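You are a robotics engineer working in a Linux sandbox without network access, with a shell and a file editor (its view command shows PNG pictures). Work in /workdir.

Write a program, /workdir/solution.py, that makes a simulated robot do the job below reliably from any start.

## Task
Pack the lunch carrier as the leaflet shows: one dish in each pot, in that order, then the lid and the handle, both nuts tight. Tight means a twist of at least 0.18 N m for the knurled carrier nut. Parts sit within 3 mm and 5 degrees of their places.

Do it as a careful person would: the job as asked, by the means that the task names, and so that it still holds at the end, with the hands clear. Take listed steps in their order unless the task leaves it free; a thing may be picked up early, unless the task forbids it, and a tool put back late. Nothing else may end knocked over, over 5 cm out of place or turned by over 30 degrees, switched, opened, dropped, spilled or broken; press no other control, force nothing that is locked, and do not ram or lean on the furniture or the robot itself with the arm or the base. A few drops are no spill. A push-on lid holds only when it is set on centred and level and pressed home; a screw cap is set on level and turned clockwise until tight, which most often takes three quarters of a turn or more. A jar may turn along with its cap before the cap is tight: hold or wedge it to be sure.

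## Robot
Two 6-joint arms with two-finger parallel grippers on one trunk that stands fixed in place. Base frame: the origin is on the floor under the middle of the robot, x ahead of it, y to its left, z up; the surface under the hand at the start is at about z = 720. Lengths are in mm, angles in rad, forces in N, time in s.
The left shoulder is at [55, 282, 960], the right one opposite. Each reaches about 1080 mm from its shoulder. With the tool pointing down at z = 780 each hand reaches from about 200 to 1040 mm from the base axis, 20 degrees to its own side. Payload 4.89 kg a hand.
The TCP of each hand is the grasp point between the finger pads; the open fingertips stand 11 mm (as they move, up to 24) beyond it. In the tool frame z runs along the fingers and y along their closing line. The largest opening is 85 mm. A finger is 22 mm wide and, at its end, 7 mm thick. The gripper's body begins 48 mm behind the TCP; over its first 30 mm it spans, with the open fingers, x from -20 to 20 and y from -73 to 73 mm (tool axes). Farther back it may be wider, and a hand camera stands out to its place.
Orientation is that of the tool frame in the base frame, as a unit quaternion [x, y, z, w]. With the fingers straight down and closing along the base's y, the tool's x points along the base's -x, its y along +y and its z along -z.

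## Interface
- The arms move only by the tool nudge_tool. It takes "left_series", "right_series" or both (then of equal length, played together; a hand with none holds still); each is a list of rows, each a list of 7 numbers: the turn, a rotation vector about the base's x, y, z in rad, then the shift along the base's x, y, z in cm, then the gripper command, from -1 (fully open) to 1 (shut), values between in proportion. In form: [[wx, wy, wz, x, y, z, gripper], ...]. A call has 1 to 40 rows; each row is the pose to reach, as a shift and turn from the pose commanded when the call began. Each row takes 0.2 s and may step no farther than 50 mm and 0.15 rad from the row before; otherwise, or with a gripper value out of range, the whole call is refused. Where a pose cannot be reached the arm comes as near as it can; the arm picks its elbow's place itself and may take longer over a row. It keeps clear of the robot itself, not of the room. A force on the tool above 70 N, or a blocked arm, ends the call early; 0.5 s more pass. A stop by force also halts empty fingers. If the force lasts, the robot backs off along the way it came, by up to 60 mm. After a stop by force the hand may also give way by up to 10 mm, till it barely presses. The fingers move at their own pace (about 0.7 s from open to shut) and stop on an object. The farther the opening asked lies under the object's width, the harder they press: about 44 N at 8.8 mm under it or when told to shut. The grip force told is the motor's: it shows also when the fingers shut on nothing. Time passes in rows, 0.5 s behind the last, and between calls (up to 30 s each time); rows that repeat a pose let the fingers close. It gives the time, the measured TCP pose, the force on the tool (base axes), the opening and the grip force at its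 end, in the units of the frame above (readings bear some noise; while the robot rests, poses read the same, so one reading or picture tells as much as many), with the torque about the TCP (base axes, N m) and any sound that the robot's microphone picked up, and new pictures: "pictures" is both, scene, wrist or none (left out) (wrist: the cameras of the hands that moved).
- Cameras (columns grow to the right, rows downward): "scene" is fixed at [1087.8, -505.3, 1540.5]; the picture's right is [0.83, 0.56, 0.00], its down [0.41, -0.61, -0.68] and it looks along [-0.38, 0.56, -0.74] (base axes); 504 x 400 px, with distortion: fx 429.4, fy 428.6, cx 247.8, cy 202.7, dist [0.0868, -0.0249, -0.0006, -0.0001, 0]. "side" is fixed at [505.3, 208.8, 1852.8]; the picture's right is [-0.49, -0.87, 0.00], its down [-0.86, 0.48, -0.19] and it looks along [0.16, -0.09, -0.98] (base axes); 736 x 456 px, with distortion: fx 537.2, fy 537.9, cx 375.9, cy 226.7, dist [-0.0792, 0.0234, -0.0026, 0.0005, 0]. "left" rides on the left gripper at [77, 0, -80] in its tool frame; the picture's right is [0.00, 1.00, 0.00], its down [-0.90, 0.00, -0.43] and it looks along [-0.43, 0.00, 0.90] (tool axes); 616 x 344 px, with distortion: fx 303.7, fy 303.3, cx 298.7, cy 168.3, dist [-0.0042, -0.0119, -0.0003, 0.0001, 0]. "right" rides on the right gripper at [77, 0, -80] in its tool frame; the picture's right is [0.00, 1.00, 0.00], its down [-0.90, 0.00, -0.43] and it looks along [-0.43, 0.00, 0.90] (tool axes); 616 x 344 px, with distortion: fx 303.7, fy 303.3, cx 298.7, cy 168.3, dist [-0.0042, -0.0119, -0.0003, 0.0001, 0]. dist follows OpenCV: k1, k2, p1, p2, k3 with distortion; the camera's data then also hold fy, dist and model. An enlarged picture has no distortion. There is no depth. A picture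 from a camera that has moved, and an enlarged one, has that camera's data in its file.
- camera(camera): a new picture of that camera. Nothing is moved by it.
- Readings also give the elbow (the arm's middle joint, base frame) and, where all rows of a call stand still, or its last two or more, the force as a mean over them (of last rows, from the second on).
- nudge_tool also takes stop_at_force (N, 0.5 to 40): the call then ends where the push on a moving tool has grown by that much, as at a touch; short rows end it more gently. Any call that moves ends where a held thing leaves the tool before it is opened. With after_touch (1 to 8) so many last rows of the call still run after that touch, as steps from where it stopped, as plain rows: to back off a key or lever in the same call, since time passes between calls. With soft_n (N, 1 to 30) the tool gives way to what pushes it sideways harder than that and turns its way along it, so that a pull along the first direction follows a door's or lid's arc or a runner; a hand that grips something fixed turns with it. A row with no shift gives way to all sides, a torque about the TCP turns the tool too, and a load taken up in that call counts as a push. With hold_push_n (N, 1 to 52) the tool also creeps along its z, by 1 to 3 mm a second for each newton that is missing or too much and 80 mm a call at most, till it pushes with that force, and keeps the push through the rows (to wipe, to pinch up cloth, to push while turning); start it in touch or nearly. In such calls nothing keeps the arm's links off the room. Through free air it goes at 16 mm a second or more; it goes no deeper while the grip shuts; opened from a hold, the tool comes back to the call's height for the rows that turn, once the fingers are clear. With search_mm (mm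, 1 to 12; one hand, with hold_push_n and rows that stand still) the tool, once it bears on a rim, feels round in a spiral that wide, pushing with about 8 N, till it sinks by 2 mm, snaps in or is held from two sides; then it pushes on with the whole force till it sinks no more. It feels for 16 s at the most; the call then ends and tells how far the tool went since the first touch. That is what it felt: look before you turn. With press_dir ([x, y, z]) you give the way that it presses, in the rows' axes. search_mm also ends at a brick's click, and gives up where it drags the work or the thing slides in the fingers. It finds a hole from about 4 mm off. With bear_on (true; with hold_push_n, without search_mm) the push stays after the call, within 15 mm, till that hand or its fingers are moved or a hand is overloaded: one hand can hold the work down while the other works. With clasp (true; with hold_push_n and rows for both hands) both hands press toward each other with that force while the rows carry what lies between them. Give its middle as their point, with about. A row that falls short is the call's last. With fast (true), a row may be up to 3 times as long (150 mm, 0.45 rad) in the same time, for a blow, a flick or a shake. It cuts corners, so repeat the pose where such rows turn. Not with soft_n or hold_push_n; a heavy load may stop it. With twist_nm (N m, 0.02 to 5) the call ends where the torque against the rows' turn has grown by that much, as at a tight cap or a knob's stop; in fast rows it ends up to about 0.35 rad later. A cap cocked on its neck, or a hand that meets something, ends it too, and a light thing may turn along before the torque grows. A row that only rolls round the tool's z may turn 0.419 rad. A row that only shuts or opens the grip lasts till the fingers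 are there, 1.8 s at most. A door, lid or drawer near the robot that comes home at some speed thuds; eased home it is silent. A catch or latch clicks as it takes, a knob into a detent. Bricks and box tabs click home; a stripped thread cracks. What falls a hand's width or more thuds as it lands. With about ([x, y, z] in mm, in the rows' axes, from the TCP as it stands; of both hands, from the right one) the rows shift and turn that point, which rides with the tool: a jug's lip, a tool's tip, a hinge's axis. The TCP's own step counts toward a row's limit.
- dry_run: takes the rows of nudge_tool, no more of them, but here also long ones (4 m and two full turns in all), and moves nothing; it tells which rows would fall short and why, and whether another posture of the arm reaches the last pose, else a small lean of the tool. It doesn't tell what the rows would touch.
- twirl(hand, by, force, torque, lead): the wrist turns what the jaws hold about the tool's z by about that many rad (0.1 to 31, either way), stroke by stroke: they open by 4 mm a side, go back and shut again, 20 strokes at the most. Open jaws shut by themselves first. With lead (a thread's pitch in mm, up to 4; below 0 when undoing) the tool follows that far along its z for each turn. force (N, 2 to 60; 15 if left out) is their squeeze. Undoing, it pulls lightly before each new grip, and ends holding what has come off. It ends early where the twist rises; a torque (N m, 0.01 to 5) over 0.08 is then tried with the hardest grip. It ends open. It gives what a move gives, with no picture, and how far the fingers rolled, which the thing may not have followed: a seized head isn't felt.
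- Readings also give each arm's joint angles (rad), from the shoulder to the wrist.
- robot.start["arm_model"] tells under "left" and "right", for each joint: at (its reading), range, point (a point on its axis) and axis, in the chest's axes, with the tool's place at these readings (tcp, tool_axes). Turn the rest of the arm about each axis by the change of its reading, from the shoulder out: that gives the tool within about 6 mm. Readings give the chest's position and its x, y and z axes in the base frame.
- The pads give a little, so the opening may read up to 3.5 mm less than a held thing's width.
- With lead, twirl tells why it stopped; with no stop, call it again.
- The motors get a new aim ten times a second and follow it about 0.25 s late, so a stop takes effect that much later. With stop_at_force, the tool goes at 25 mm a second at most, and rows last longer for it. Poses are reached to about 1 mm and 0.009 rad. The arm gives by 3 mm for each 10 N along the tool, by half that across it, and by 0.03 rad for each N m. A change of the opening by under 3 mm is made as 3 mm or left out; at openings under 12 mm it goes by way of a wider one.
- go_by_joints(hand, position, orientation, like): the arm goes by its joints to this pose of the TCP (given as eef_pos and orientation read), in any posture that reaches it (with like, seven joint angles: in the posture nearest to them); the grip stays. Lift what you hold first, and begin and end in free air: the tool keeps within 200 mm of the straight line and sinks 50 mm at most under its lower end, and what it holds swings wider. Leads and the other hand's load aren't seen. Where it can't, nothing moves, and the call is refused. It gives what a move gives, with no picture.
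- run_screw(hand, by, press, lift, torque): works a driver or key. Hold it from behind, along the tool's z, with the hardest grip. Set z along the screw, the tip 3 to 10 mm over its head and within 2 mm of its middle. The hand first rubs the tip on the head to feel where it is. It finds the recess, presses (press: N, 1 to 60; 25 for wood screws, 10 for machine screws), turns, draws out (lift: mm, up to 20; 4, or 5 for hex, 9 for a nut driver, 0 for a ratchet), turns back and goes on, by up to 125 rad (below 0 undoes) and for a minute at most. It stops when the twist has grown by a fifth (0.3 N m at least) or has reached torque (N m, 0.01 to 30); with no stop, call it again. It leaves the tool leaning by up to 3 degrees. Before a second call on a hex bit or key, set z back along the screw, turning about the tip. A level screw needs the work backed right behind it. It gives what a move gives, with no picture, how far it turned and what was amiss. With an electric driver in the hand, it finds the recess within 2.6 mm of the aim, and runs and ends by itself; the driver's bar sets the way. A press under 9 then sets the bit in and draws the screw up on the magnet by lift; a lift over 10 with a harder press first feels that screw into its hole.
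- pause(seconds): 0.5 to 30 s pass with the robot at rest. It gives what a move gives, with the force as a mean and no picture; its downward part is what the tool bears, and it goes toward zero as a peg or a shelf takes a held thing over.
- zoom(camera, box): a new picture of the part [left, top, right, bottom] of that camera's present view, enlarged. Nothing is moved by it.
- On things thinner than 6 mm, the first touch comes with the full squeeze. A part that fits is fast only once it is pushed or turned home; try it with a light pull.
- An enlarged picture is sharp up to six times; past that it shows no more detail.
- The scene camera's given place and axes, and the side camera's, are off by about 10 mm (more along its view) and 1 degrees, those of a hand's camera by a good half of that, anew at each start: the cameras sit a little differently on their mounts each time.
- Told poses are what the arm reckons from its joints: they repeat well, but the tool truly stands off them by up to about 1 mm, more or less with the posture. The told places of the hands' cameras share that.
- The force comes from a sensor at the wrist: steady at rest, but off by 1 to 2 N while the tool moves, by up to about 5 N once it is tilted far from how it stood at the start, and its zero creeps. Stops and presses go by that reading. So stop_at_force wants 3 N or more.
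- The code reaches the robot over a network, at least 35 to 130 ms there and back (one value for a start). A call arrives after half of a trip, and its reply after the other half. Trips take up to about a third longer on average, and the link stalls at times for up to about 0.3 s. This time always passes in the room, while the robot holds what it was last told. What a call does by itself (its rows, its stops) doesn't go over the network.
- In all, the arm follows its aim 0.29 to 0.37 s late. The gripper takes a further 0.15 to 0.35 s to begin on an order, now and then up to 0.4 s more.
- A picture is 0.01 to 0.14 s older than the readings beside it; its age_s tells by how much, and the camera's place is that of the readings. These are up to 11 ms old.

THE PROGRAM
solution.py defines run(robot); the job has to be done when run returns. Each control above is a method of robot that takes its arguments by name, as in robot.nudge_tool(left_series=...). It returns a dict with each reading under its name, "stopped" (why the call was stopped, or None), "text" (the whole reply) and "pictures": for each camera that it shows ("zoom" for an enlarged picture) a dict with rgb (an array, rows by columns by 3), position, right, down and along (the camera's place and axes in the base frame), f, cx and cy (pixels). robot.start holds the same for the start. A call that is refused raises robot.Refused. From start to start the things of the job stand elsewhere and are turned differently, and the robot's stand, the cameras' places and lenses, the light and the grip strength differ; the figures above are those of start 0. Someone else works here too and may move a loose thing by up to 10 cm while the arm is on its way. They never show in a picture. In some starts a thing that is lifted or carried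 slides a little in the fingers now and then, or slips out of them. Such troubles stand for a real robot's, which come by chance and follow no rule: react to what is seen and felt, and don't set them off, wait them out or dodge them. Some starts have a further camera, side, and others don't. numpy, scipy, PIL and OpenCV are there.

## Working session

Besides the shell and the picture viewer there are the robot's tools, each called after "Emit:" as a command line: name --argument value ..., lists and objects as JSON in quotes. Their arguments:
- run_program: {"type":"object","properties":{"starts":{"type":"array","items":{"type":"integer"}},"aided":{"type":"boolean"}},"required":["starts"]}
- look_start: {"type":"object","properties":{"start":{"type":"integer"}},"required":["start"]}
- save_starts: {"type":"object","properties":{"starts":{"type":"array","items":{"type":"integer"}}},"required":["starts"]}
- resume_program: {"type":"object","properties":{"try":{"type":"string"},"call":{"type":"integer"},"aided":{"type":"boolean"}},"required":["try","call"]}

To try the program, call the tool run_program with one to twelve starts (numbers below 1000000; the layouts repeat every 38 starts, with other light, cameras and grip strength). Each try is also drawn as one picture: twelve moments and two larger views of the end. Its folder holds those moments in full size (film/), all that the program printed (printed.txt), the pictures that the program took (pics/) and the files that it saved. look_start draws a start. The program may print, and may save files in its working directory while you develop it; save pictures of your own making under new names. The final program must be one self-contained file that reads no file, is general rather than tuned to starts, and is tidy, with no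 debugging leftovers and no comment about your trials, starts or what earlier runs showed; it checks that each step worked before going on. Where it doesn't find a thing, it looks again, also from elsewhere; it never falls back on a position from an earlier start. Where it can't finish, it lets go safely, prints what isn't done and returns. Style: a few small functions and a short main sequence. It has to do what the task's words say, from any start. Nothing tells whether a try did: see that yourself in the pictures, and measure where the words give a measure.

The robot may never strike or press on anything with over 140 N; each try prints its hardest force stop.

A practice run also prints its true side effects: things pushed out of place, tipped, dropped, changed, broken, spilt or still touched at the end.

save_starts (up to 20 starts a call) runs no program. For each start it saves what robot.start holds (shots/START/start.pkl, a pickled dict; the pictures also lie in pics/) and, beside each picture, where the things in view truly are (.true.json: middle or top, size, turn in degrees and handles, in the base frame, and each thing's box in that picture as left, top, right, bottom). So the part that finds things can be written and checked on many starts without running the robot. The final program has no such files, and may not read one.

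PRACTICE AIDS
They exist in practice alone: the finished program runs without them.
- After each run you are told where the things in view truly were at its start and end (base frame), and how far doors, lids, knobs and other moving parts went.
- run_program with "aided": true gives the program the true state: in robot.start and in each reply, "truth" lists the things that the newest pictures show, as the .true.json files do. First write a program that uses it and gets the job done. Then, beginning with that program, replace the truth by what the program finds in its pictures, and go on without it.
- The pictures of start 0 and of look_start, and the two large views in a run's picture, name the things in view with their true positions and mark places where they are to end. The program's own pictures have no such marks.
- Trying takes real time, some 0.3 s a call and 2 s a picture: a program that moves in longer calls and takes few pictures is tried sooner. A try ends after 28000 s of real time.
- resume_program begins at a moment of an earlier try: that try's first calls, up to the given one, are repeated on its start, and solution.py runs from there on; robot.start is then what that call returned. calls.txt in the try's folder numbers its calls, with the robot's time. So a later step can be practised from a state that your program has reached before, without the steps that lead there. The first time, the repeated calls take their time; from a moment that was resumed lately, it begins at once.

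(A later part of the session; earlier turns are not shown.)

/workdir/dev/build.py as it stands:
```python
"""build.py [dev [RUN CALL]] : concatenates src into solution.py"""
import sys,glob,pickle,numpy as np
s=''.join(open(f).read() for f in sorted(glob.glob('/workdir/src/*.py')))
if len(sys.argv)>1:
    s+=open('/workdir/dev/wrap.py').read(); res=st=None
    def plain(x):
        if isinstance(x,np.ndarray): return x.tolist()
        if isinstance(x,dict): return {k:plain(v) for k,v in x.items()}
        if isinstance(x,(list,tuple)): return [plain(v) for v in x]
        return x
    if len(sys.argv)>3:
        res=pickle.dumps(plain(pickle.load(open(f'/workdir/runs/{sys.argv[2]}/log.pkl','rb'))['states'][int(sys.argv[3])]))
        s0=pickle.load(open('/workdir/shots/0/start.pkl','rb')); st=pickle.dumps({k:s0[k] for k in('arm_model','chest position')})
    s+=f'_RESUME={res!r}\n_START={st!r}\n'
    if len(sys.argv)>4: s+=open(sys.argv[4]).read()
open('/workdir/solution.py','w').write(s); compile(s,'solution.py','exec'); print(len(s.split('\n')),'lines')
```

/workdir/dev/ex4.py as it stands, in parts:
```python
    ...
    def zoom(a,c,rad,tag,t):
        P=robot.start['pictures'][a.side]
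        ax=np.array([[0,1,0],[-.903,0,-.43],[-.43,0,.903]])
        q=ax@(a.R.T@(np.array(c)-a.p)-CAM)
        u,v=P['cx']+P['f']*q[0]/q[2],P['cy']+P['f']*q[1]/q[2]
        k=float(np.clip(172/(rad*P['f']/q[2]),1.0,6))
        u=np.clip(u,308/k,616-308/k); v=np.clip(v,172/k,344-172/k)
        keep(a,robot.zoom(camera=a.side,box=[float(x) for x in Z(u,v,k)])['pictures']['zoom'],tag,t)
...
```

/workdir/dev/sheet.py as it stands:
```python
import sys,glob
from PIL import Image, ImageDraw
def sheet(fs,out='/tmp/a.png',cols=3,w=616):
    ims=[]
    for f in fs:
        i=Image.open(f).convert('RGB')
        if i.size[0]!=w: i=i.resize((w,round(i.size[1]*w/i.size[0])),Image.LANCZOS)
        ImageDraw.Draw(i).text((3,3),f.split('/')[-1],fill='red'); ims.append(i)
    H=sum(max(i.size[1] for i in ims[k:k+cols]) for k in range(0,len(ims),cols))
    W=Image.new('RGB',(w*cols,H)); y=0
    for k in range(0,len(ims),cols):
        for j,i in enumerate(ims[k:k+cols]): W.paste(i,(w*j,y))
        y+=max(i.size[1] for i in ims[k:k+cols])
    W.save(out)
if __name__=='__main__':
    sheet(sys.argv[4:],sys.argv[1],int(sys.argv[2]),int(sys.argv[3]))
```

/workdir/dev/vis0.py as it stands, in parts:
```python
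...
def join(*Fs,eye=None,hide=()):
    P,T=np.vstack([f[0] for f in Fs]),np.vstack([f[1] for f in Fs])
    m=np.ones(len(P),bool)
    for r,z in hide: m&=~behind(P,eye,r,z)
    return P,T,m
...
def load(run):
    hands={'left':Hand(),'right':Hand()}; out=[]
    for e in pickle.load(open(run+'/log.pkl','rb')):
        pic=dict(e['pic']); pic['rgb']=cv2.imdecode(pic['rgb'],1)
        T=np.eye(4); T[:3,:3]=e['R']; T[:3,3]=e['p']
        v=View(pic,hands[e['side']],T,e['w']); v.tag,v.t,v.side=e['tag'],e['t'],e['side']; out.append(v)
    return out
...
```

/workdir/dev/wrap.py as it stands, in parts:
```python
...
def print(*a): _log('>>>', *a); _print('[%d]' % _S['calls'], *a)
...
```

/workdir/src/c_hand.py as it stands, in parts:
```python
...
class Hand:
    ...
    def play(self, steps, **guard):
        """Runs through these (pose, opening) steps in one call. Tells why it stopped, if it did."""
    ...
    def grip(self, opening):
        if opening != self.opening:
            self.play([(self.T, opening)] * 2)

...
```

```bash
cd /workdir && grep -h "release\|stop \|load \[" runs/020_start{133,135,138,146}/log.txt | grep -v "twist\|torque" | cut -c1-210 | head -150
```

```text
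[ 119   173 p49]    load ['pot 0.93', 'frame 0.93'] w 4.8 40.4 d [-0.83 -0.01  0.04] [-0.57 -0.24 -0.49] frame d [-0.32 -0.53] |  [ 0.3 -0.7 -0.3] yaw 0.6 tilt -0.1 |  [-0.7 -1.4 -1. ] yaw 0.1 tilt 0.0
[ 125   189 p49]    release pot [ 0.47 -0.32  6.4 ] gf 40.5
[ 162   248 p59]    load ['corn cake 0.73', 'frame 0.93'] w 48.6 2.5 d [-2.03 -4.42 -1.83] [ 0. -0.  0.] frame d [0.65 0.01] |  [ 2.5 -3.6  0.9] yaw 0.0 tilt 1.9 |  [-0.7 -1.1  0.1] yaw 0.4 tilt 0.0
[ 166   257 p59]    release corn cake [-0.73 -0.47 10.99] gf 3.0
[ 214   319 p77]    load ['pot 0.88', 'frame 0.95'] w 4.8 39.8 d [-0.64  0.6   0.64] [-0.28 -0.08 -0.31] frame d [-0.53 -0.2 ] |  [-0.7 -1.   0.3] yaw -0.2 tilt 0.5 |  [-1.4 -1.3 -0.4] yaw -0.4 tilt 0.0
[ 219   332 p77]    stop right stopped in row 6 (right hand): the force on the tool changed [850.4, -19.2, 814.5] [-0.8, 0.0, 1.0] 4.8 []
[ 219   332 p77]    release pot [-0.07  0.23 41.  ] gf 40.6
[ 255   384 p87]    load ['pork patty 0.98', 'frame 0.91'] w 50.9 2.5 d [-0.32 -0.59 -0.31] [0. 0. 0.] frame d [ 0.52 -0.08] |  [-0.5 -0.5 -0.7] yaw 0.0 tilt 0.4 |  [-0.5 -1.  -0.2] yaw 0.1 tilt 0.0
[ 259   392 p87]    release pork patty [ 0.08  0.06 46.14] gf 2.9
[ 292   451 p97]    load ['pot 0.89', 'frame 0.88'] w 4.8 40.7 d [-1.31  0.07  1.75] [-1.41 -0.03  0.5 ] frame d [-0.58 -0.51] |  [-0.1 -1.  -0.1] yaw -0.2 tilt 0.5 |  [-0.9 -1.4 -0.7] yaw 0.0 tilt 0.0
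[ 297   463 p97]    release pot [-0.58  0.06 74.42] gf 40.0
[ 334   522 p107]    load ['sauce tub 0.95', 'frame 0.87'] w 47.7 3.3 d [-0.07  0.52 -0.12] [-0.  0.  0.] frame d [ 0.92 -0.37] |  [-0.6 -0.4 -1. ] yaw 0.0 tilt 0.4 |  [-0.1 -0.9 -0.4] yaw -0.2 tilt 0.0
[ 338   529 p107]    release sauce tub [-0.05  0.11 79.64] gf 3.8
[ 372   583 p117]    load ['pot 0.93', 'frame 0.78'] w 4.8 40.1 d [-0.92  0.39  0.55] [-0.24 -0.33  0.25] frame d [-0.84 -0.8 ] |  [ 0.1 -1.1 -0.5] yaw 0.2 tilt 0.5 |  [-1.2 -1.5 -1.1] yaw -0.4 tilt 0.0
[ 377   595 p117]    release pot [ -0.48   0.09 108.73] gf 39.9
[ 414   654 p127]    load ['flan 0.57', 'frame 0.89'] w 46.4 2.9 d [ 0.27 -0.11  0.34] [-0. -0. -0.] frame d [0.18 0.36] |  [-0.6  0.2  0.4] yaw 0.0 tilt 0.5 |  [-1.1 -0.9  0.1] yaw -0.2 tilt 0.0
[ 418   662 p127]    release flan [  0.13  -0.4  114.2 ] gf 2.8
[ 450   704 p137]    load ['lid 0.91', 'frame 0.85'] w 22.1 42.5 d [0.75 0.55 0.28] [-0.05 -0.02 -0.01] frame d [0.49 0.32] |  [-0.4 -1.2 -0.2] yaw -0.1 tilt 0.1 |  [-0.8 -0.7 -0.1] yaw -0.3 tilt 0.0
[ 455   715 p137]    release lid [  0.05  -0.7  142.24] gf 42.5
[ 486   758 p147]    load ['handle 0.97', 'frame 0.85'] w 17.6 42.6 d [-0.18 -0.28 -0.85] [-0.08  1.37  0.  ] frame d [-0.8   0.17] |  [-0.7 -1.  -1.4] yaw -0.5 tilt 0.7 |  [-1.9 -1.  -0.8] yaw -0.3 tilt 0.0
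[ 491   768 p147]    stop right stopped in row 6 (right hand): the force on the tool changed [898.3, -15.8, 944.5] [-1.4, -1.9, 1.9] 17.6 []
[ 491   768 p147]    release handle [ -0.61  -0.03 150.59] gf 42.1
[ 527   818 p159]    load ['nut 0.96', 'frame 0.84'] w 26.2 16.2 d [-0.67  0.87  0.35] [ 0.06  0.92 -0.  ] frame d [1.09 1.5 ] |  [-1.  -1.7  0.3] yaw 0.0 tilt 0.9 |  [-0.2  0.5 -0.9] yaw 0.1 tilt 0.0
[ 530   822 p159]    stop right stopped in row 7 (right hand): the force on the tool changed [901.1, -88.6, 933.6] [0.2, -0.8, 1.3] 26.2 []
[ 533   825 p160]    load ['nut 0.96', 'frame 0.85'] w 26.2 15.9 d [ 0.16  0.   -0.11] [-0.13 -0.03 -0.  ] frame d [-0.27  0.54] |  [-0.8 -1.2  0.9] yaw 0.0 tilt -0.9 |  [-0.5  1.1 -0.9] yaw 0.3 tilt 0.0
[ 538   834 p160]    stop right stopped in row 6 (right hand): the force on the tool changed [901.6, -89.8, 920.5] [0.4, -1.2, 1.2] 25.9 []
[ 538   834 p160]    release nut [ 69.29   0.15 160.56] gf 20.1
[ 570   879 p170]    load ['nut 0.95', 'frame 0.87'] w 26.2 16.3 d [-0.76 -1.01  0.38] [ 0.16  0.71 -0.  ] frame d [ 0.71 -0.44] |  [-2.1 -0.3  0.7] yaw 0.0 tilt 0.9 |  [-0.1 -1.2 -0.9] yaw -0.8 tilt 0.0
[ 573   884 p170]    stop right stopped in row 9 (right hand): the force on the tool changed [891.3, 54.4, 933.2] [-0.1, -2.0, 1.2] 26.2 []
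[ 576   886 p171]    load ['nut 0.95', 'frame 0.88'] w 26.2 16.7 d [-0.13  0.01 -0.06] [0.01 0.13 0.  ] frame d [-0.17  0.2 ] |  [-2.3  0.1  0.6] yaw 0.0 tilt -0.8 |  [-0.2 -1.  -0.9] yaw -0.9 tilt 0.0
[ 581   896 p171]    stop right stopped in row 6 (right hand): the force on the tool changed [889.9, 54.8, 920.1] [-0.5, -1.1, 1.1] 26.2 []
[ 581   896 p171]    release nut [-68.4   -1.14 160.73] gf 20.0
[ 595   916 p175]    stop left  [733.7, 151.2, 1007.5] [-10.2, 14.2, 2.7] 35.2 ['left hand out of reach, approached as far as the arm can: row 10 (row 10: the arm would meet the other arm; short by 6.0 mm and 0
[ 122   189 p49]    load ['pot 0.94', 'frame 0.94'] w 4.7 41.3 d [-0.71  0.   -0.04] [ 0.05 -0.07  1.02] frame d [-0.1   0.09] |  [-0.2 -0.4 -0. ] yaw -0.3 tilt 0.4 |  [-0.9 -0.6 -0.2] yaw -0.0 tilt 0.0
[ 128   205 p49]    release pot [-0.08 -0.12  5.82] gf 40.6
[ 159   255 p58]    stop right stopped in row 5 (right hand): the held thing left the tool; [794.8, -355.9, 758.4] [0.2, 0.6, -0.2] 52.3 []
[ 165   264 p59]    load ['corn cake 0.90', 'frame 0.93'] w 48.8 2.1 d [-2.06 -0.24 -1.61] [-0.  0. -0.] frame d [ 0.15 -0.33] |  [-2.2 -1.   0.1] yaw 0.0 tilt 0.1 |  [-0.5 -1.3 -1. ] yaw 0.2 tilt 0.0
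[ 169   273 p59]    release corn cake [ 0.19  0.9  11.52] gf 1.8
[ 202   323 p69]    load ['pot 0.89', 'frame 0.91'] w 4.7 41.8 d [-0.89  0.34 -0.02] [ 0.56 -0.01 -1.62] frame d [ 0.06 -0.01] |  [ 0.1 -0.9 -0.4] yaw -0.1 tilt 0.7 |  [-0.9 -0.7 -0.9] yaw 0.2 tilt 0.0
[ 207   337 p69]    stop left stopped in row 6 (left hand): the force on the tool changed  [744.7, -55.7, 814.1] [0.2, 0.1, -0.1] 4.7 []
[ 207   337 p69]    release pot [-0.43 -0.16 41.24] gf 40.9
[ 244   396 p79]    load ['pork patty 0.98', 'frame 0.89'] w 51.1 2.8 d [-0.32 -0.76 -0.26] [-0.  0. -0.] frame d [ 0.31 -0.25] |  [-0.8 -1.3 -0.5] yaw 0.0 tilt 0.2 |  [-0.4 -1.3 -0.4] yaw 0.3 tilt 0.0
[ 248   404 p79]    release pork patty [ 0.34 -0.01 46.53] gf 2.7
[ 280   460 p89]    load ['pot 0.94', 'frame 0.88'] w 4.7 41.5 d [-0.63  0.71  0.27] [ 0.1  -0.02 -0.49] frame d [-0.76 -0.56] |  [-0.7 -1.  -0.1] yaw 0.2 tilt 0.4 |  [-1.8 -1.2 -0.8] yaw -0.4 tilt 0.0
[ 285   473 p89]    stop left stopped in row 6 (left hand): the force on the tool changed  [744.8, -53.9, 848.2] [0.6, -0.3, -0.3] 4.7 []
[ 285   473 p89]    release pot [ 0.36 -0.27 74.97] gf 40.9
[ 322   552 p99]    load ['sauce tub 0.96', 'frame 0.88'] w 47.6 6.3 d [-0.43 -1.11 -0.35] [-0.  0.  0.] frame d [0.03 0.04] |  [-0.3 -1.3 -1. ] yaw 0.0 tilt 0.3 |  [-0.7 -1.  -0.2] yaw 0.0 tilt 0.0
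[ 326   559 p99]    release sauce tub [-0.25 -0.05 79.84] gf 6.6
[ 359   609 p109]    load ['pot 0.92', 'frame 0.86'] w 4.7 40.9 d [-1.1  -0.19  0.86] [-0.08 -0.15 -0.13] frame d [-0.12 -0.2 ] |  [-0.8 -0.3 -0.2] yaw 0.4 tilt 0.3 |  [-1.4 -0.8 -0.2] yaw -0.5 tilt 0.0
[ 364   620 p109]    release pot [ -0.18   0.08 108.  ] gf 40.6
[ 401   694 p119]    load ['flan 0.70', 'frame 0.83'] w 47.2 2.3 d [ 0.66 -0.17  0.5 ] [ 0.  0. -0.] frame d [ 0.51 -0.13] |  [-0.1 -0.   0. ] yaw 0.0 tilt -0.7 |  [-0.8 -1.3 -0.1] yaw -0.3 tilt 0.0
[ 405   702 p119]    release flan [ -0.09  -0.05 114.38] gf 2.3
[ 437   756 p129]    load ['lid 0.97', 'frame 0.85'] w 21.8 43.7 d [ 0.56 -0.85 -0.11] [0.23 0.25 0.08] frame d [0.98 0.39] |  [-0.5 -1.4 -0.2] yaw -0.1 tilt 0.3 |  [-0.5 -0.8 -0.1] yaw -0.2 tilt 0.0
[ 442   767 p129]    release lid [  0.03  -0.52 141.51] gf 43.7
[ 474   810 p139]    load ['handle 0.96', 'frame 0.90'] w 17.6 43.9 d [-0.27 -0.11 -0.97] [0.04 1.66 0.01] frame d [ 0.12 -0.37] |  [-0.3 -0.5 -1.9] yaw -0.5 tilt 1.7 |  [-0.8 -1.4 -0.4] yaw -0.8 tilt 0.0
[ 479   821 p139]    release handle [ -0.17  -0.35 149.46] gf 43.9
[ 515   872 p151]    load ['nut 0.97', 'frame 0.87'] w 26.9 16.0 d [-0.97  0.04  0.01] [ 0.02  0.26 -0.  ] frame d [ 0.46 -4.71] |  [-0.6 -1.  -1. ] yaw 0.0 tilt 0.4 |  [-0.6 -5.9 -0.4] yaw -0.7 tilt 0.0
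[ 518   878 p151]    stop right stopped in row 10 (right hand): the force on the tool change [795.5, -128.3, 933.5] [1.0, 1.0, 1.3] 26.9 []
[ 521   880 p152]    load ['nut 0.98', 'frame 0.88'] w 26.9 16.3 d [ 0.21  0.11 -0.28] [-0.61 -0.21 -0.  ] frame d [-0.   -1.68] |  [-0.1 -0.3 -1. ] yaw 0.0 tilt 0.4 |  [-0.6 -7.5 -0.4] yaw -0.6 tilt 0.0
[ 524   885 p152]    stop right stopped in row 9 (right hand): the force on the tool changed [795.5, -130.8, 933.7] [1.0, 0.2, 1.1] 26.9 []
[ 527   888 p153]    load ['nut 0.97', 'frame 0.87'] w 26.9 16.4 d [ 0.46 -0.11 -0.2 ] [ 0.37 -0.89  0.  ] frame d [-0.03  5.55] |  [-0.4 -0.6 -1.2] yaw 0.0 tilt 0.1 |  [-0.7 -2.  -0.4] yaw -0.6 tilt 0.0
[ 532   897 p153]    release nut [-67.3    0.16 158.81] gf 15.8
[ 565   950 p163]    load ['nut 0.97', 'frame 0.88'] w 26.5 16.4 d [-0.7  -0.7   0.49] [0.13 0.37 0.  ] frame d [ 0.25 -0.68] |  [-0.2  0.1 -0.1] yaw 0.0 tilt 0.5 |  [-0.6 -1.1 -1. ] yaw -0.7 tilt 0.0
[ 569   958 p163]    stop left stopped in row 2 (left hand): the force on the tool changed  [797.5, 15.9, 927.1] [-0.2, 1.1, -0.9] 26.5 []
[ 572   961 p164]    load ['nut 0.95', 'frame 0.88'] w 26.5 20.9 d [-2.05  0.11  0.38] [0.99 5.08 0.01] frame d [-0.01 -0.04] |  [-0.9  1.2  0. ] yaw 0.0 tilt 0.0 |  [-0.6 -1.2 -1. ] yaw -0.7 tilt 0.0
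[ 575   965 p164]    stop left stopped in row 8 (left hand): the force on the tool changed  [797.0, 17.7, 933.0] [-0.4, 2.0, -1.4] 26.5 []
[ 578   968 p165]    load ['nut 0.94', 'frame 0.86'] w 26.5 20.9 d [ 0.77 -0.02 -0.19] [-0.05 -0.13 -0.  ] frame d [ 0.12 -0.07] |  [-0.5  0.6 -0.5] yaw 0.0 tilt -0.7 |  [-0.5 -1.3 -1. ] yaw -0.8 tilt 0.0
[ 581   973 p165]    stop left stopped in row 9 (left hand): the force on the tool changed  [797.5, 15.3, 934.0] [0.7, 0.8, -0.3] 26.5 []
[ 584   976 p166]    load ['nut 0.94', 'frame 0.86'] w 26.5 20.9 d [-0.05  0.   -0.03] [ 0.35 -0.02  0.  ] frame d [ 0.07 -0.48] |  [-1.   0.1  0.3] yaw 0.0 tilt 0.2 |  [-0.4 -1.7 -1. ] yaw -0.7 tilt 0.0
[ 587   981 p166]    stop left stopped in row 9 (left hand): the force on the tool changed  [799.2, 17.1, 933.6] [0.2, 0.4, -0.5] 26.5 []
[ 590   983 p167]    load ['nut 0.94', 'frame 0.86'] w 26.5 21.0 d [-0.08  0.17  0.3 ] [-0.16 -0.02 -0.  ] frame d [ 0.19 -0.19] |  [-0.9  0.2  0.2] yaw 0.0 tilt 0.2 |  [-0.2 -1.9 -1. ] yaw -0.7 tilt 0.0
[ 593   988 p167]    stop left stopped in row 8 (left hand): the force on the tool changed  [796.5, 15.4, 934.0] [0.6, 0.5, -0.2] 26.5 []
[ 596   991 p168]    load ['nut 0.94', 'frame 0.88'] w 26.5 20.5 d [ 0.07 -0.17 -0.09] [-0.    0.11 -0.  ] frame d [-0.22  0.2 ] |  [-0.7  0.2  0. ] yaw 0.0 tilt 0.3 |  [-0.5 -1.7 -1. ] yaw -0.7 tilt 0.0
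[ 601  1000 p168]    stop left stopped in row 6 (left hand): the force on the tool changed  [796.4, 18.4, 920.9] [0.6, 1.2, -1.1] 26.5 []
[ 601  1000 p168]    release nut [ 69.94   1.   160.4 ] gf 20.9
[ 117   165 p49]    load ['pot 0.85', 'frame 0.96'] w 4.8 33.2 d [ 1.24 -0.63  0.47] [ 0.17 -0.1   1.01] frame d [-0.16  0.18] |  [ 0.7 -0.5 -0.3] yaw -0.3 tilt 0.3 |  [-0.1 -0.7 -0.1] yaw 0.5 tilt 0.0
[ 123   181 p49]    release pot [ 0.13 -0.6   5.72] gf 32.6
[ 160   241 p59]    load ['corn cake 0.91', 'frame 0.93'] w 49.6 2.2 d [-1.64 -0.78 -1.35] [-0.  0.  0.] frame d [ 0.15 -0.53] |  [-1.1 -2.4 -0.7] yaw 0.0 tilt 0.3 |  [ 0.2 -2.1 -0.1] yaw 0.4 tilt 0.0
[ 164   249 p59]    release corn cake [ 0.19 -0.07 12.01] gf 2.6
[ 198   302 p69]    load ['pot 0.84', 'frame 0.96'] w 4.8 33.6 d [-1.01 -0.13  0.19] [ 0.39  0.02 -0.23] frame d [-0.06 -0.32] |  [ 0.6 -0.5 -0.4] yaw -0.0 tilt 0.3 |  [-0.3 -1.  -0.2] yaw 0.7 tilt 0.0
[ 203   316 p69]    stop left stopped in row 6 (left hand): the force on the tool changed  [774.2, 30.1, 813.7] [-0.4, -1.0, 1.1] 4.8 []
[ 203   316 p69]    release pot [-0.31  0.02 39.86] gf 33.3
[ 240   382 p79]    load ['pork patty 0.97', 'frame 0.84'] w 51.6 2.3 d [-0.32 -1.35 -0.27] [ 0. -0.  0.] frame d [ 0.05 -0.47] |  [ 0.1 -1.7 -1.7] yaw 0.0 tilt 0.2 |  [-0.  -2.2 -0.7] yaw 0.7 tilt 0.0
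[ 244   390 p79]    release pork patty [ 0.12 -0.29 46.27] gf 2.8
[ 276   438 p89]    load ['pot 0.91', 'frame 0.84'] w 4.8 33.9 d [ 0.04 -0.15 -0.31] [ 0.07  0.15 -0.59] frame d [-0.32  0.49] |  [ 0.4 -0.7 -0.8] yaw -0.1 tilt 0.2 |  [-0.4 -0.4 -1.1] yaw 0.9 tilt 0.0
[ 281   451 p89]    stop left stopped in row 6 (left hand): the force on the tool changed  [774.2, 26.5, 848.0] [-0.4, -0.3, 1.2] 4.8 []
[ 281   451 p89]    release pot [ 0.18  0.04 74.8 ] gf 33.2
[ 313   512 p98]    stop right stopped in row 5 (right hand): the held thing left the tool; [917.4, -302.9, 759.2] [-0.3, 0.5, -0.2] 48.0 []
[ 318   520 p99]    load ['sauce tub 0.97', 'frame 0.88'] w 48.4 3.4 d [-0.52 -1.06 -0.5 ] [-0. -0. -0.] frame d [-0.05 -0.16] |  [ 0.5 -2.2 -0.4] yaw 0.0 tilt -0.6 |  [-0.1 -1.6 -0.5] yaw -0.1 tilt 0.0
[ 322   527 p99]    release sauce tub [ 0.57  0.36 80.16] gf 3.1
[ 354   590 p109]    load ['pot 0.93', 'frame 0.83'] w 4.8 33.7 d [-0.28 -0.56 -0.09] [-1.63  0.68 -0.92] frame d [-0.8   0.16] |  [-0.1 -0.8 -0.4] yaw -0.1 tilt 1.0 |  [-1.  -0.6 -0.2] yaw -0.3 tilt 0.0
[ 359   601 p109]    release pot [ -0.81  -0.17 107.33] gf 33.4
[ 396   676 p119]    load ['flan 0.52', 'frame 0.81'] w 47.6 3.0 d [-0.43 -0.18 -0.42] [-0.  0.  0.] frame d [0.55 0.05] |  [-1.   0.4  1.4] yaw 0.0 tilt -3.9 |  [ 0.4 -2.1 -0.2] yaw -0.3 tilt 0.0
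[ 400   685 p119]    release flan [ -0.02  -0.09 114.47] gf 3.0
[ 433   745 p129]    load ['lid 0.93', 'frame 0.84'] w 22.0 35.6 d [0.2  0.23 0.21] [0.34 0.37 0.18] frame d [-0.04 -0.37] |  [ 0.2 -1.1 -0.6] yaw 0.1 tilt 0.5 |  [-0.2 -1.7 -0.8] yaw 0.0 tilt 0.0
[ 438   755 p129]    stop left stopped in row 4 (left hand): the force on the tool changed  [824.9, 23.3, 910.7] [0.5, 0.4, 1.6] 22.0 []
[ 438   755 p129]    release lid [ -0.18   0.29 143.93] gf 36.1
[ 466   793 p138]    stop left stopped in row 5 (left hand): the held thing left the tool;  [718.2, -7.8, 832.2] [0.1, 0.1, 0.2] 0.0 []
[ 499   852 p148]    load ['handle 0.93', 'frame 0.84'] w 17.6 36.1 d [-0.1   3.9  -1.34] [3.11 1.75 0.06] frame d [-0.29 -0.08] |  [ 0.3 -2.  -2.7] yaw 0.4 tilt -0.4 |  [-0.7 -1.3 -0.6] yaw -0.1 tilt 0.0
[ 504   862 p148]    release handle [  0.16   0.59 149.83] gf 35.7
[ 541   922 p160]    load ['nut 0.96', 'frame 0.85'] w 26.8 16.7 d [-2.17 -1.33  0.86] [1.89 1.5  0.01] frame d [1.55 0.86] |  [ 0.4 -2.6 -0.2] yaw 0.0 tilt 0.3 |  [ 1.2 -1.  -0.8] yaw 0.0 tilt 0.0
[ 544   927 p160]    stop right stopped in row 7 (right hand): the force on the tool changed [812.6, -48.5, 933.8] [0.7, 0.3, 2.5] 26.8 []
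[ 547   929 p161]    load ['nut 0.95', 'frame 0.84'] w 26.8 16.9 d [-0.26  0.09  0.31] [0.16 0.27 0.  ] frame d [0.07 0.09] |  [ 0.1 -2.8  0.6] yaw 0.0 tilt -0.7 |  [ 1.3 -0.9 -0.8] yaw 0.1 tilt 0.0
[ 550   934 p161]    stop right stopped in row 8 (right hand): the force on the tool changed [812.3, -49.3, 933.6] [0.1, -0.5, 2.0] 26.8 []
[ 553   936 p162]    load ['nut 0.94', 'frame 0.84'] w 26.8 20.6 d [ 0.34  0.56 -0.31] [ 0.43  1.02 -0.  ] frame d [-0.29  0.22] |  [ 0.  -2.4  0.6] yaw 0.0 tilt 1.2 |  [ 1.  -0.7 -0.8] yaw 0.1 tilt 0.0
[ 556   941 p162]    stop right stopped in row 9 (right hand): the force on the tool changed [812.6, -49.1, 933.4] [0.7, -0.2, 2.3] 26.4 []
[ 559   944 p163]    load ['nut 0.94', 'frame 0.85'] w 26.4 21.1 d [-0.75 -0.52  0.09] [-0.27  0.01  0.  ] frame d [ 0.23 -0.17] |  [-0.  -3.6 -0.1] yaw 0.0 tilt -0.5 |  [ 1.2 -0.9 -0.8] yaw 0.1 tilt 0.0
[ 562   949 p163]    stop right stopped in row 9 (right hand): the force on the tool changed [811.6, -48.4, 933.5] [0.6, -0.4, 1.4] 26.4 []
[ 565   951 p164]    load ['nut 0.94', 'frame 0.83'] w 26.4 21.0 d [-0.02  0.14  0.36] [0.14 0.38 0.  ] frame d [0.03 0.22] |  [ 0.3 -2.9  0.8] yaw 0.0 tilt 0.6 |  [ 1.3 -0.7 -0.8] yaw 0.2 tilt 0.0
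[ 568   956 p164]    stop right stopped in row 9 (right hand): the force on the tool changed [813.2, -49.0, 933.4] [0.7, -0.1, 1.9] 26.4 []
[ 571   959 p165]    load ['nut 0.94', 'frame 0.84'] w 26.4 21.0 d [-0.13  0.04 -0.12] [-0.05  0.55 -0.  ] frame d [-0.79 -0.46] |  [-0.5 -3.2  0.7] yaw 0.0 tilt 0.9 |  [ 0.5 -1.1 -0.8] yaw 0.3 tilt 0.0
[ 576   968 p165]    stop right stopped in row 6 (right hand): the force on the tool changed [811.0, -51.6, 920.5] [0.1, -0.7, 2.2] 26.4 []
[ 576   968 p165]    release nut [-70.08   0.76 160.66] gf 20.3
[ 608  1026 p175]    load ['nut 0.85', 'frame 0.91'] w 26.4 17.5 d [-1.12 -0.74  0.28] [-0.34  0.28 -0.  ] frame d [0.4  0.49] |  [ 1.5 -2.   0.1] yaw 0.0 tilt 0.6 |  [ 0.1 -1.4 -1. ] yaw 0.1 tilt 0.0
[ 613  1035 p175]    stop right stopped in row 5 (right hand): the force on the tool changed [834.1, 82.7, 921.6] [1.5, -0.8, 2.4] 26.4 []
[ 613  1035 p175]    release nut [ 67.96   0.29 160.38] gf 21.0
[ 627  1061 p179]    stop left  [638.8, 203.1, 1016.6] [-10.0, 7.6, 2.3] 34.8 ['left hand out of reach, approached as far as the arm can: row 9 (row 9: the arm would meet the other arm; short by 16.0 mm and 0.0
[ 121   194 p49]    load ['pot 0.93', 'frame 0.91'] w 4.7 42.7 d [-0.38 -0.41 -0.15] [ 0.18 -0.07  0.09] frame d [-0.19 -0.4 ] |  [-0.2 -0.6 -0. ] yaw 0.5 tilt -0.6 |  [ 0.2 -1.3 -0.4] yaw 0.6 tilt 0.0
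[ 127   211 p49]    stop left stopped in row 6 (left hand): the force on the tool changed  [754.7, -1.6, 779.6] [-0.6, -0.2, 0.7] 4.7 []
[ 127   211 p49]    release pot [-0.43  0.01  5.63] gf 43.1
[ 160   267 p58]    stop right stopped in row 5 (right hand): the held thing left the tool; [809.4, -221.6, 794.9] [0.1, 0.7, 0.2] 48.4 []
[ 190   313 p67]    stop right stopped in row 3 (right hand): the held thing left the tool; [809.1, -221.5, 753.6] [-0.4, 0.6, 1.8] 52.7 []
[ 195   321 p68]    load ['corn cake 0.81', 'frame 0.95'] w 49.9 2.3 d [-0.68 -0.37 -0.6 ] [0. 0. 0.] frame d [-0.    0.46] |  [ 0.3 -1.4  0.2] yaw 0.0 tilt 0.5 |  [ 1.6 -1.4  0.1] yaw 0.5 tilt 0.0
[ 199   329 p68]    release corn cake [ 0.23 -0.25 12.08] gf 2.0
[ 232   381 p78]    load ['pot 0.93', 'frame 0.90'] w 4.7 42.6 d [-0.62 -0.69  0.4 ] [ 0.04 -0.1  -0.6 ] frame d [-0.31 -0.43] |  [ 0.2 -0.9  0. ] yaw -0.2 tilt 0.1 |  [ 0.2 -1.4 -0.4] yaw 0.4 tilt 0.0
[ 237   395 p78]    release pot [-0.29 -0.35 39.64] gf 43.3
[ 274   456 p88]    load ['pork patty 0.96', 'frame 0.87'] w 51.1 2.3 d [-0.05 -0.17 -0.04] [ 0. -0.  0.] frame d [-0.28 -0.03] |  [ 1.6 -1.5 -1.4] yaw 0.0 tilt 0.1 |  [ 1.4 -1.8 -0.1] yaw 0.3 tilt 0.0
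[ 278   465 p88]    release pork patty [-0.17 -0.36 45.89] gf 2.1
[ 311   517 p98]    load ['pot 0.93', 'frame 0.87'] w 4.7 42.7 d [-0.53 -0.07  0.06] [-0.16 -0.14 -1.03] frame d [-0.79 -0.38] |  [ 0.  -1.  -0.3] yaw 0.7 tilt 0.5 |  [-0.2 -1.2 -0.6] yaw 0.1 tilt 0.0
[ 316   530 p98]    release pot [ 0.6   0.57 73.6 ] gf 43.4
[ 348   586 p107]    stop right stopped in row 5 (right hand): the held thing left the tool; [655.0, -301.2, 758.4] [-0.5, 0.3, 1.2] 48.4 []
[ 354   596 p108]    load ['sauce tub 0.79', 'frame 0.87'] w 46.8 10.4 d [-0.26 -0.06 -0.22] [-0.  0.  0.] frame d [-0.01  0.02] |  [ 1.4 -1.1 -1.3] yaw 0.0 tilt -2.9 |  [ 1.6 -1.8 -0.4] yaw 0.6 tilt 0.0
[ 358   604 p108]    release sauce tub [ 0.71 -0.26 80.16] gf 10.0
[ 391   667 p118]    load ['pot 0.93', 'frame 0.87'] w 4.7 43.7 d [-0.56 -1.07 -0.18] [ 0.12  0.06 -1.01] frame d [-0.69  0.06] |  [ 0.1 -1.2 -1. ] yaw 0.5 tilt 0.1 |  [-0.1 -1.  -0.5] yaw 0.0 tilt 0.0
[ 396   679 p118]    stop left stopped in row 6 (left hand): the force on the tool changed  [754.0, -2.8, 881.3] [0.5, -0.7, 0.1] 4.7 []
[ 396   679 p118]    release pot [  0.03  -0.09 107.34] gf 43.7
[ 433   742 p128]    load ['flan 0.62', 'frame 0.80'] w 47.1 2.6 d [ 0.35 -0.03  0.31] [-0.  0.  0.] frame d [0.05 0.78] |  [ 1.7 -1.  -0.6] yaw 0.0 tilt 0.1 |  [ 1.4 -1.1 -0.7] yaw 0.1 tilt 0.0
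[ 437   750 p128]    release flan [  0.2   -0.09 114.47] gf 2.5
[ 469   798 p138]    load ['lid 0.93', 'frame 0.80'] w 21.7 45.6 d [ 2.16  1.11 -0.03] [ 0.08 -1.52 -3.21] frame d [0.13 0.08] |  [ 1.7 -2.2 -1.1] yaw -0.1 tilt -0.4 |  [ 1.5 -1.5 -0.7] yaw 0.1 tilt 0.0
[ 474   809 p138]    release lid [  0.4   -0.2  141.59] gf 45.7
[ 506   859 p148]    load ['handle 0.96', 'frame 0.86'] w 17.7 46.1 d [-0.46 -1.94 -5.14] [-2.8   2.24 -0.03] frame d [ 0.13 -0.28] |  [ 1.2 -2.5 -3. ] yaw 0.2 tilt 0.5 |  [ 0.5 -1.1 -0.8] yaw -0.0 tilt 0.0
[ 511   870 p148]    stop left stopped in row 6 (left hand): the force on the tool changed  [804.3, 1.6, 947.2] [0.2, -2.1, 1.2] 17.7 []
[ 511   870 p148]    release handle [ -0.35  -0.23 149.89] gf 45.3
[ 545   923 p159]    stop right stopped in row 6 (right hand): the held thing left the tool; [928.3, -192.5, 985.4] [0.6, 0.6, 0.5] 22.0 ['heard: thud']
[ 693  1147 p227]    stop right stopped in row 5 (right hand): the held thing left the tool; [812.7, -74.1, 933.6] [1.4, 1.4, -0.8] 23.6 []
```

```bash
cd /workdir && cat > dev/x3.py <<'EOF'

def _run(robot):
    hand = Hand(robot, 'right'); T0 = hand.T
    def size(n):
        im = robot.zoom(camera='right', box=[170, 170, 430, 315])['pictures']['zoom']['rgb']
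        cv2.imwrite('g%02d.png' % n, im[..., ::-1])
    size(0)
    for k, seq in enumerate(SEQS):
        out = []
        for w in seq:
            ws = w if isinstance(w, list) else [w] * 5
            st = hand.play([(hand.T, x) for x in ws])
            out.append('%.1f>%.1f %.1fN%s' % (ws[-1], hand.width, hand.force, '!' if st else ''))
        hand.play([(hand.T, ws[-1])] * 10); out.append('then %.1f %.1fN' % (hand.width, hand.force))
        print(k, ' | '.join(out))
        hand.grip(66); size(k + 1)
SEQS = [[63.4, 60.3, 57.2, 54.1, 51], [57.2, 54.1, 51, 47.9], [53.4, 50.3, 47.2, 44.1]]
EOF
python - <<'EOF'
import pickle
print(sorted(pickle.load(open('/workdir/runs/020_start149/log.pkl','rb'))['states']))
EOF
python dev/build.py dev 020_start149 216 dev/x3.py
```

```text
[98, 137, 178, 216]
1387 lines
```

Emit:
resume_program --try "020_start149" --call 231

```text
start 149: the program ran to its end; ended at 424 s after 25 calls; force stops 0; side effects: carrier patty broken; picture: runs/021_start149/film.png
truly, at the start (base frame, mm): lunch carrier frame middle [840.0, 45.0, 816.0], turned -89.0 degrees; carrier pot middle [913.0, 266.0, 749.0], turned -114.0 degrees; thick corn cake middle [884.0, -236.0, 744.0], turned 168.0 degrees; carrier pot middle [715.0, 218.0, 749.0], turned -89.0 degrees; pork patty middle [848.0, -372.0, 745.0], turned -143.0 degrees; carrier pot middle [901.0, 463.0, 749.0], turned 142.0 degrees; green sauce tub middle [657.0, -270.0, 741.0], turned -113.0 degrees; carrier pot middle [662.0, 474.0, 749.0], turned 118.0 degrees; little caramel flan middle [762.0, -407.0, 737.0], turned -24.0 degrees; carrier lid middle [718.0, -133.0, 744.0], turned -95.0 degrees; carrier handle middle [685.0, 29.0, 760.0], turned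 44.0 degrees; knurled carrier nut middle [951.0, -141.0, 733.0], turned -87.0 degrees; knurled carrier nut middle [872.0, -119.0, 738.0], turned 10.0 degrees; green serving mat middle [794.0, -301.0, 732.0], turned -89.0 degrees; lunch board middle [790.0, 44.0, 725.0], turned -89.0 degrees
truly, at the end (base frame, mm): lunch carrier frame middle [840.0, 45.0, 816.0], turned -89.0 degrees; carrier pot middle [841.0, 45.0, 789.0], turned -89.0 degrees; thick corn cake middle [842.0, 44.0, 752.0], turned -145.0 degrees; carrier pot middle [840.0, 45.0, 755.0], turned -89.0 degrees; pork patty middle [848.0, -371.0, 745.0], turned -142.0 degrees; carrier pot middle [901.0, 463.0, 749.0], turned 142.0 degrees; green sauce tub middle [657.0, -270.0, 741.0], turned -113.0 degrees; carrier pot middle [662.0, 474.0, 749.0], turned 118.0 degrees; little caramel flan middle [762.0, -407.0, 737.0], turned -24.0 degrees; carrier lid middle [718.0, -133.0, 744.0], turned -95.0 degrees; carrier handle middle [685.0, 29.0, 760.0], turned 44.0 degrees; knurled carrier nut middle [951.0, -141.0, 733.0], turned -87.0 degrees; knurled carrier nut middle [872.0, -119.0, 738.0], turned 10.0 degrees; green serving mat middle [794.0, -301.0, 732.0], turned -89.0 degrees; lunch board middle [790.0, 44.0, 725.0], turned -89.0 degrees; small yellow t-shirt middle [1288.0, -394.0, 741.0], its own corners (two of the hem, then the upper outer ends) [[1227.0, -473.0, 722.0], [1277.0, -458.0, 742.0], [1382.0, -473.0, 723.0], [1251.0, -301.0, 721.0]], the middle of its top edge [1375.0, -423.0, 728.0], 26% lying open
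[7] 0 63.4>63.2 0.0N | 60.3>60.4 0.0N | 57.2>57.2 0.0N | 54.1>53.2 0.2N | 51.0>50.8 0.1N! | then 50.8 0.1N
[14] 1 57.2>56.8 0.1N | 54.1>54.0 0.0N | 51.0>50.8 0.0N | 47.9>48.0 0.0N! | then 48.0 0.1N
[21] 2 53.4>52.8 0.0N | 50.3>50.0 0.0N | 47.2>47.2 0.5N | 44.1>44.0 0.0N! | then 44.0 0.1N
[23] END 424 s
```

```bash
cd /workdir && python dev/sheet.py /tmp/a.png 2 600 runs/021_start149/g0*.png; ls runs/021_start149
```

```text
calls.txt
film
film.png
g00.png
g01.png
g02.png
g03.png
log.pkl
log.txt
pics
printed.txt
solution.py
```

View /tmp/a.png

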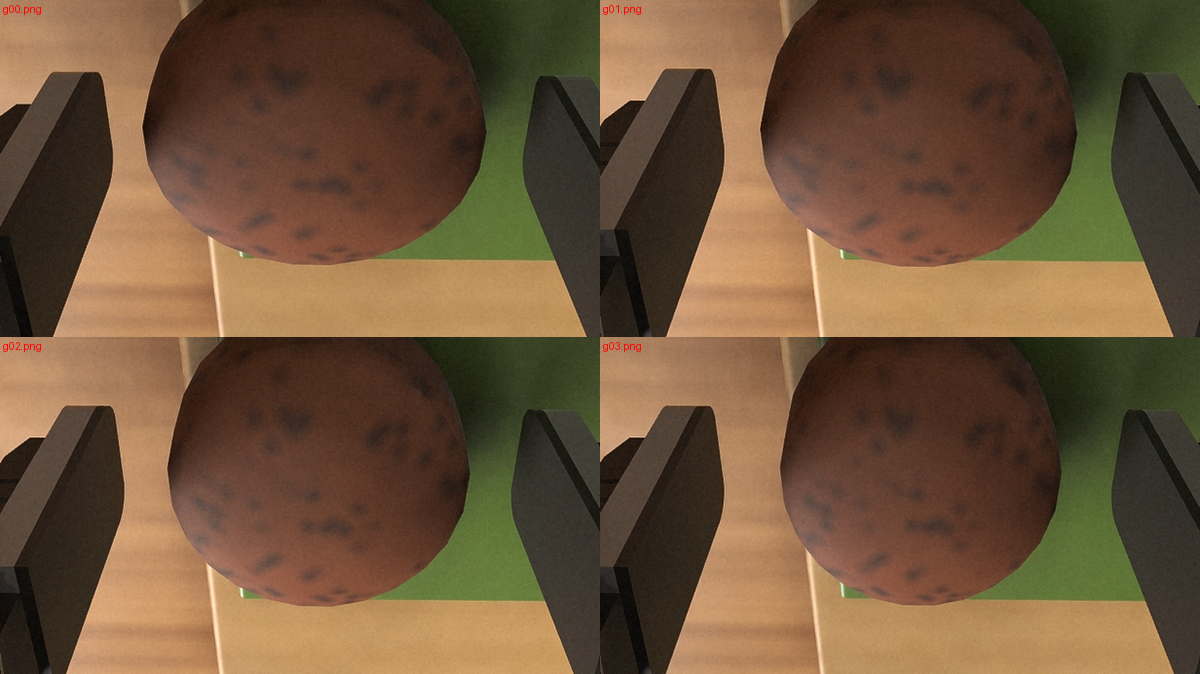

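```bash
cd /workdir && cat > dev/x3.py <<'EOF'

def _run(robot):
    hand = Hand(robot, 'right'); T0 = hand.T
    def size(n):
        im = robot.zoom(camera='right', box=[170, 170, 430, 315])['pictures']['zoom']['rgb']
        cv2.imwrite('g%02d.png' % n, im[..., ::-1])
        L = np.log(cv2.GaussianBlur(im[122:145].astype(np.float32), (0, 0), 1.5).mean(0) + 10)
        a = 135 + np.argmin(np.diff(L[135:260].sum(1))); b = 400 + np.argmin(np.diff(L[400:515, 0] - L[400:515, 1]))
        return b - a
    px = size(0); W = 54
    for k, seq in enumerate(SEQS):
        out = []
        for w in seq:
            ws = w if isinstance(w, list) else [w] * 5
            st = hand.play([(hand.T, W + x) for x in ws])
            out.append('%.1f>%.1f %.1fN%s' % (ws[-1], hand.width - W, hand.force, '!' if st else ''))
        hand.play([(hand.T, W + ws[-1])] * 10); out.append('then %.1f %.1fN' % (hand.width - W, hand.force))
        hand.grip(68); W = 54 * size(k + 1) / px
        print(k, ' | '.join(out), 'W %.1f' % W)
        if W < 40: break
SEQS = [[5.5, 2.4, -0.7], [4.7, 1.6, -1.5], [5.5, 2.4, -0.7, -3.8], [-3], [-3], [[-3, -3]], [4, 0.9, -2.2], [4, 0.9, -2.2], [6.2, 3.1, 0, -3.1], [6.2, 3.1, 0, -3.1]]
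EOF
python dev/build.py dev 020_start149 216 dev/x3.py
```

```text
1391 lines
```

Emit:
resume_program --try "020_start149" --call 231

```text
start 149: the program ran to its end; ended at 482 s after 60 calls; force stops 0; side effects: carrier patty broken; picture: runs/022_start149/film.png
truly, at the start (base frame, mm): lunch carrier frame middle [840.0, 45.0, 816.0], turned -89.0 degrees; carrier pot middle [913.0, 266.0, 749.0], turned -114.0 degrees; thick corn cake middle [884.0, -236.0, 744.0], turned 168.0 degrees; carrier pot middle [715.0, 218.0, 749.0], turned -89.0 degrees; pork patty middle [848.0, -372.0, 745.0], turned -143.0 degrees; carrier pot middle [901.0, 463.0, 749.0], turned 142.0 degrees; green sauce tub middle [657.0, -270.0, 741.0], turned -113.0 degrees; carrier pot middle [662.0, 474.0, 749.0], turned 118.0 degrees; little caramel flan middle [762.0, -407.0, 737.0], turned -24.0 degrees; carrier lid middle [718.0, -133.0, 744.0], turned -95.0 degrees; carrier handle middle [685.0, 29.0, 760.0], turned 44.0 degrees; knurled carrier nut middle [951.0, -141.0, 733.0], turned -87.0 degrees; knurled carrier nut middle [872.0, -119.0, 738.0], turned 10.0 degrees; green serving mat middle [794.0, -301.0, 732.0], turned -89.0 degrees; lunch board middle [790.0, 44.0, 725.0], turned -89.0 degrees
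truly, at the end (base frame, mm): lunch carrier frame middle [840.0, 45.0, 816.0], turned -89.0 degrees; carrier pot middle [841.0, 45.0, 789.0], turned -89.0 degrees; carrier pot middle [840.0, 45.0, 755.0], turned -89.0 degrees; pork patty middle [848.0, -371.0, 745.0], turned -143.0 degrees; carrier pot middle [901.0, 463.0, 749.0], turned 142.0 degrees; green sauce tub middle [657.0, -270.0, 741.0], turned -113.0 degrees; carrier pot middle [662.0, 474.0, 749.0], turned 118.0 degrees; little caramel flan middle [762.0, -407.0, 737.0], turned -24.0 degrees; carrier lid middle [718.0, -133.0, 744.0], turned -95.0 degrees; carrier handle middle [685.0, 29.0, 760.0], turned 44.0 degrees; knurled carrier nut middle [951.0, -141.0, 733.0], turned -87.0 degrees; knurled carrier nut middle [872.0, -119.0, 738.0], turned 10.0 degrees; green serving mat middle [794.0, -301.0, 732.0], turned -89.0 degrees; lunch board middle [790.0, 44.0, 725.0], turned -89.0 degrees; small yellow t-shirt middle [1288.0, -394.0, 741.0], its own corners (two of the hem, then the upper outer ends) [[1227.0, -473.0, 722.0], [1277.0, -458.0, 742.0], [1382.0, -473.0, 723.0], [1251.0, -301.0, 721.0]], the middle of its top edge [1375.0, -423.0, 728.0], 26% lying open
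[7] 0 5.5>5.2 0.1N | 2.4>2.4 0.0N | -0.7>-0.8 0.1N | then -0.8 0.1N W 54.0
[13] 1 4.7>4.4 0.1N | 1.6>1.2 0.1N | -1.5>-1.2 0.6N | then -1.2 0.9N W 54.0
[20] 2 5.5>5.6 0.0N | 2.4>2.4 0.0N | -0.7>-1.2 0.7N | -3.8>-3.6 0.0N! | then -3.6 0.1N W 49.2
[24] 3 -3.0>-2.8 4.5N | then -2.8 4.6N W 49.2
[28] 4 -3.0>-2.8 4.3N | then -2.8 4.2N W 49.2
[32] 5 -3.0>-2.8 4.6N | then -2.8 4.4N W 49.0
[38] 6 4.0>3.8 0.0N | 0.9>1.0 0.0N | -2.2>-2.6 3.8N | then -2.6 4.0N W 49.2
[44] 7 4.0>4.0 0.0N | 0.9>0.8 0.1N | -2.2>-2.4 3.5N | then -2.4 4.3N W 49.2
[51] 8 6.2>6.0 0.2N | 3.1>3.2 0.0N | 0.0>-0.0 0.1N | -3.1>-1.6 7.2N! | then -2.4 3.4N W 49.2
[58] 9 6.2>6.4 0.0N | 3.1>3.2 0.1N | 0.0>-0.4 0.1N | -3.1>-3.6 0.1N! | then -3.2 0.2N W 46.1
[58] END 482 s
```

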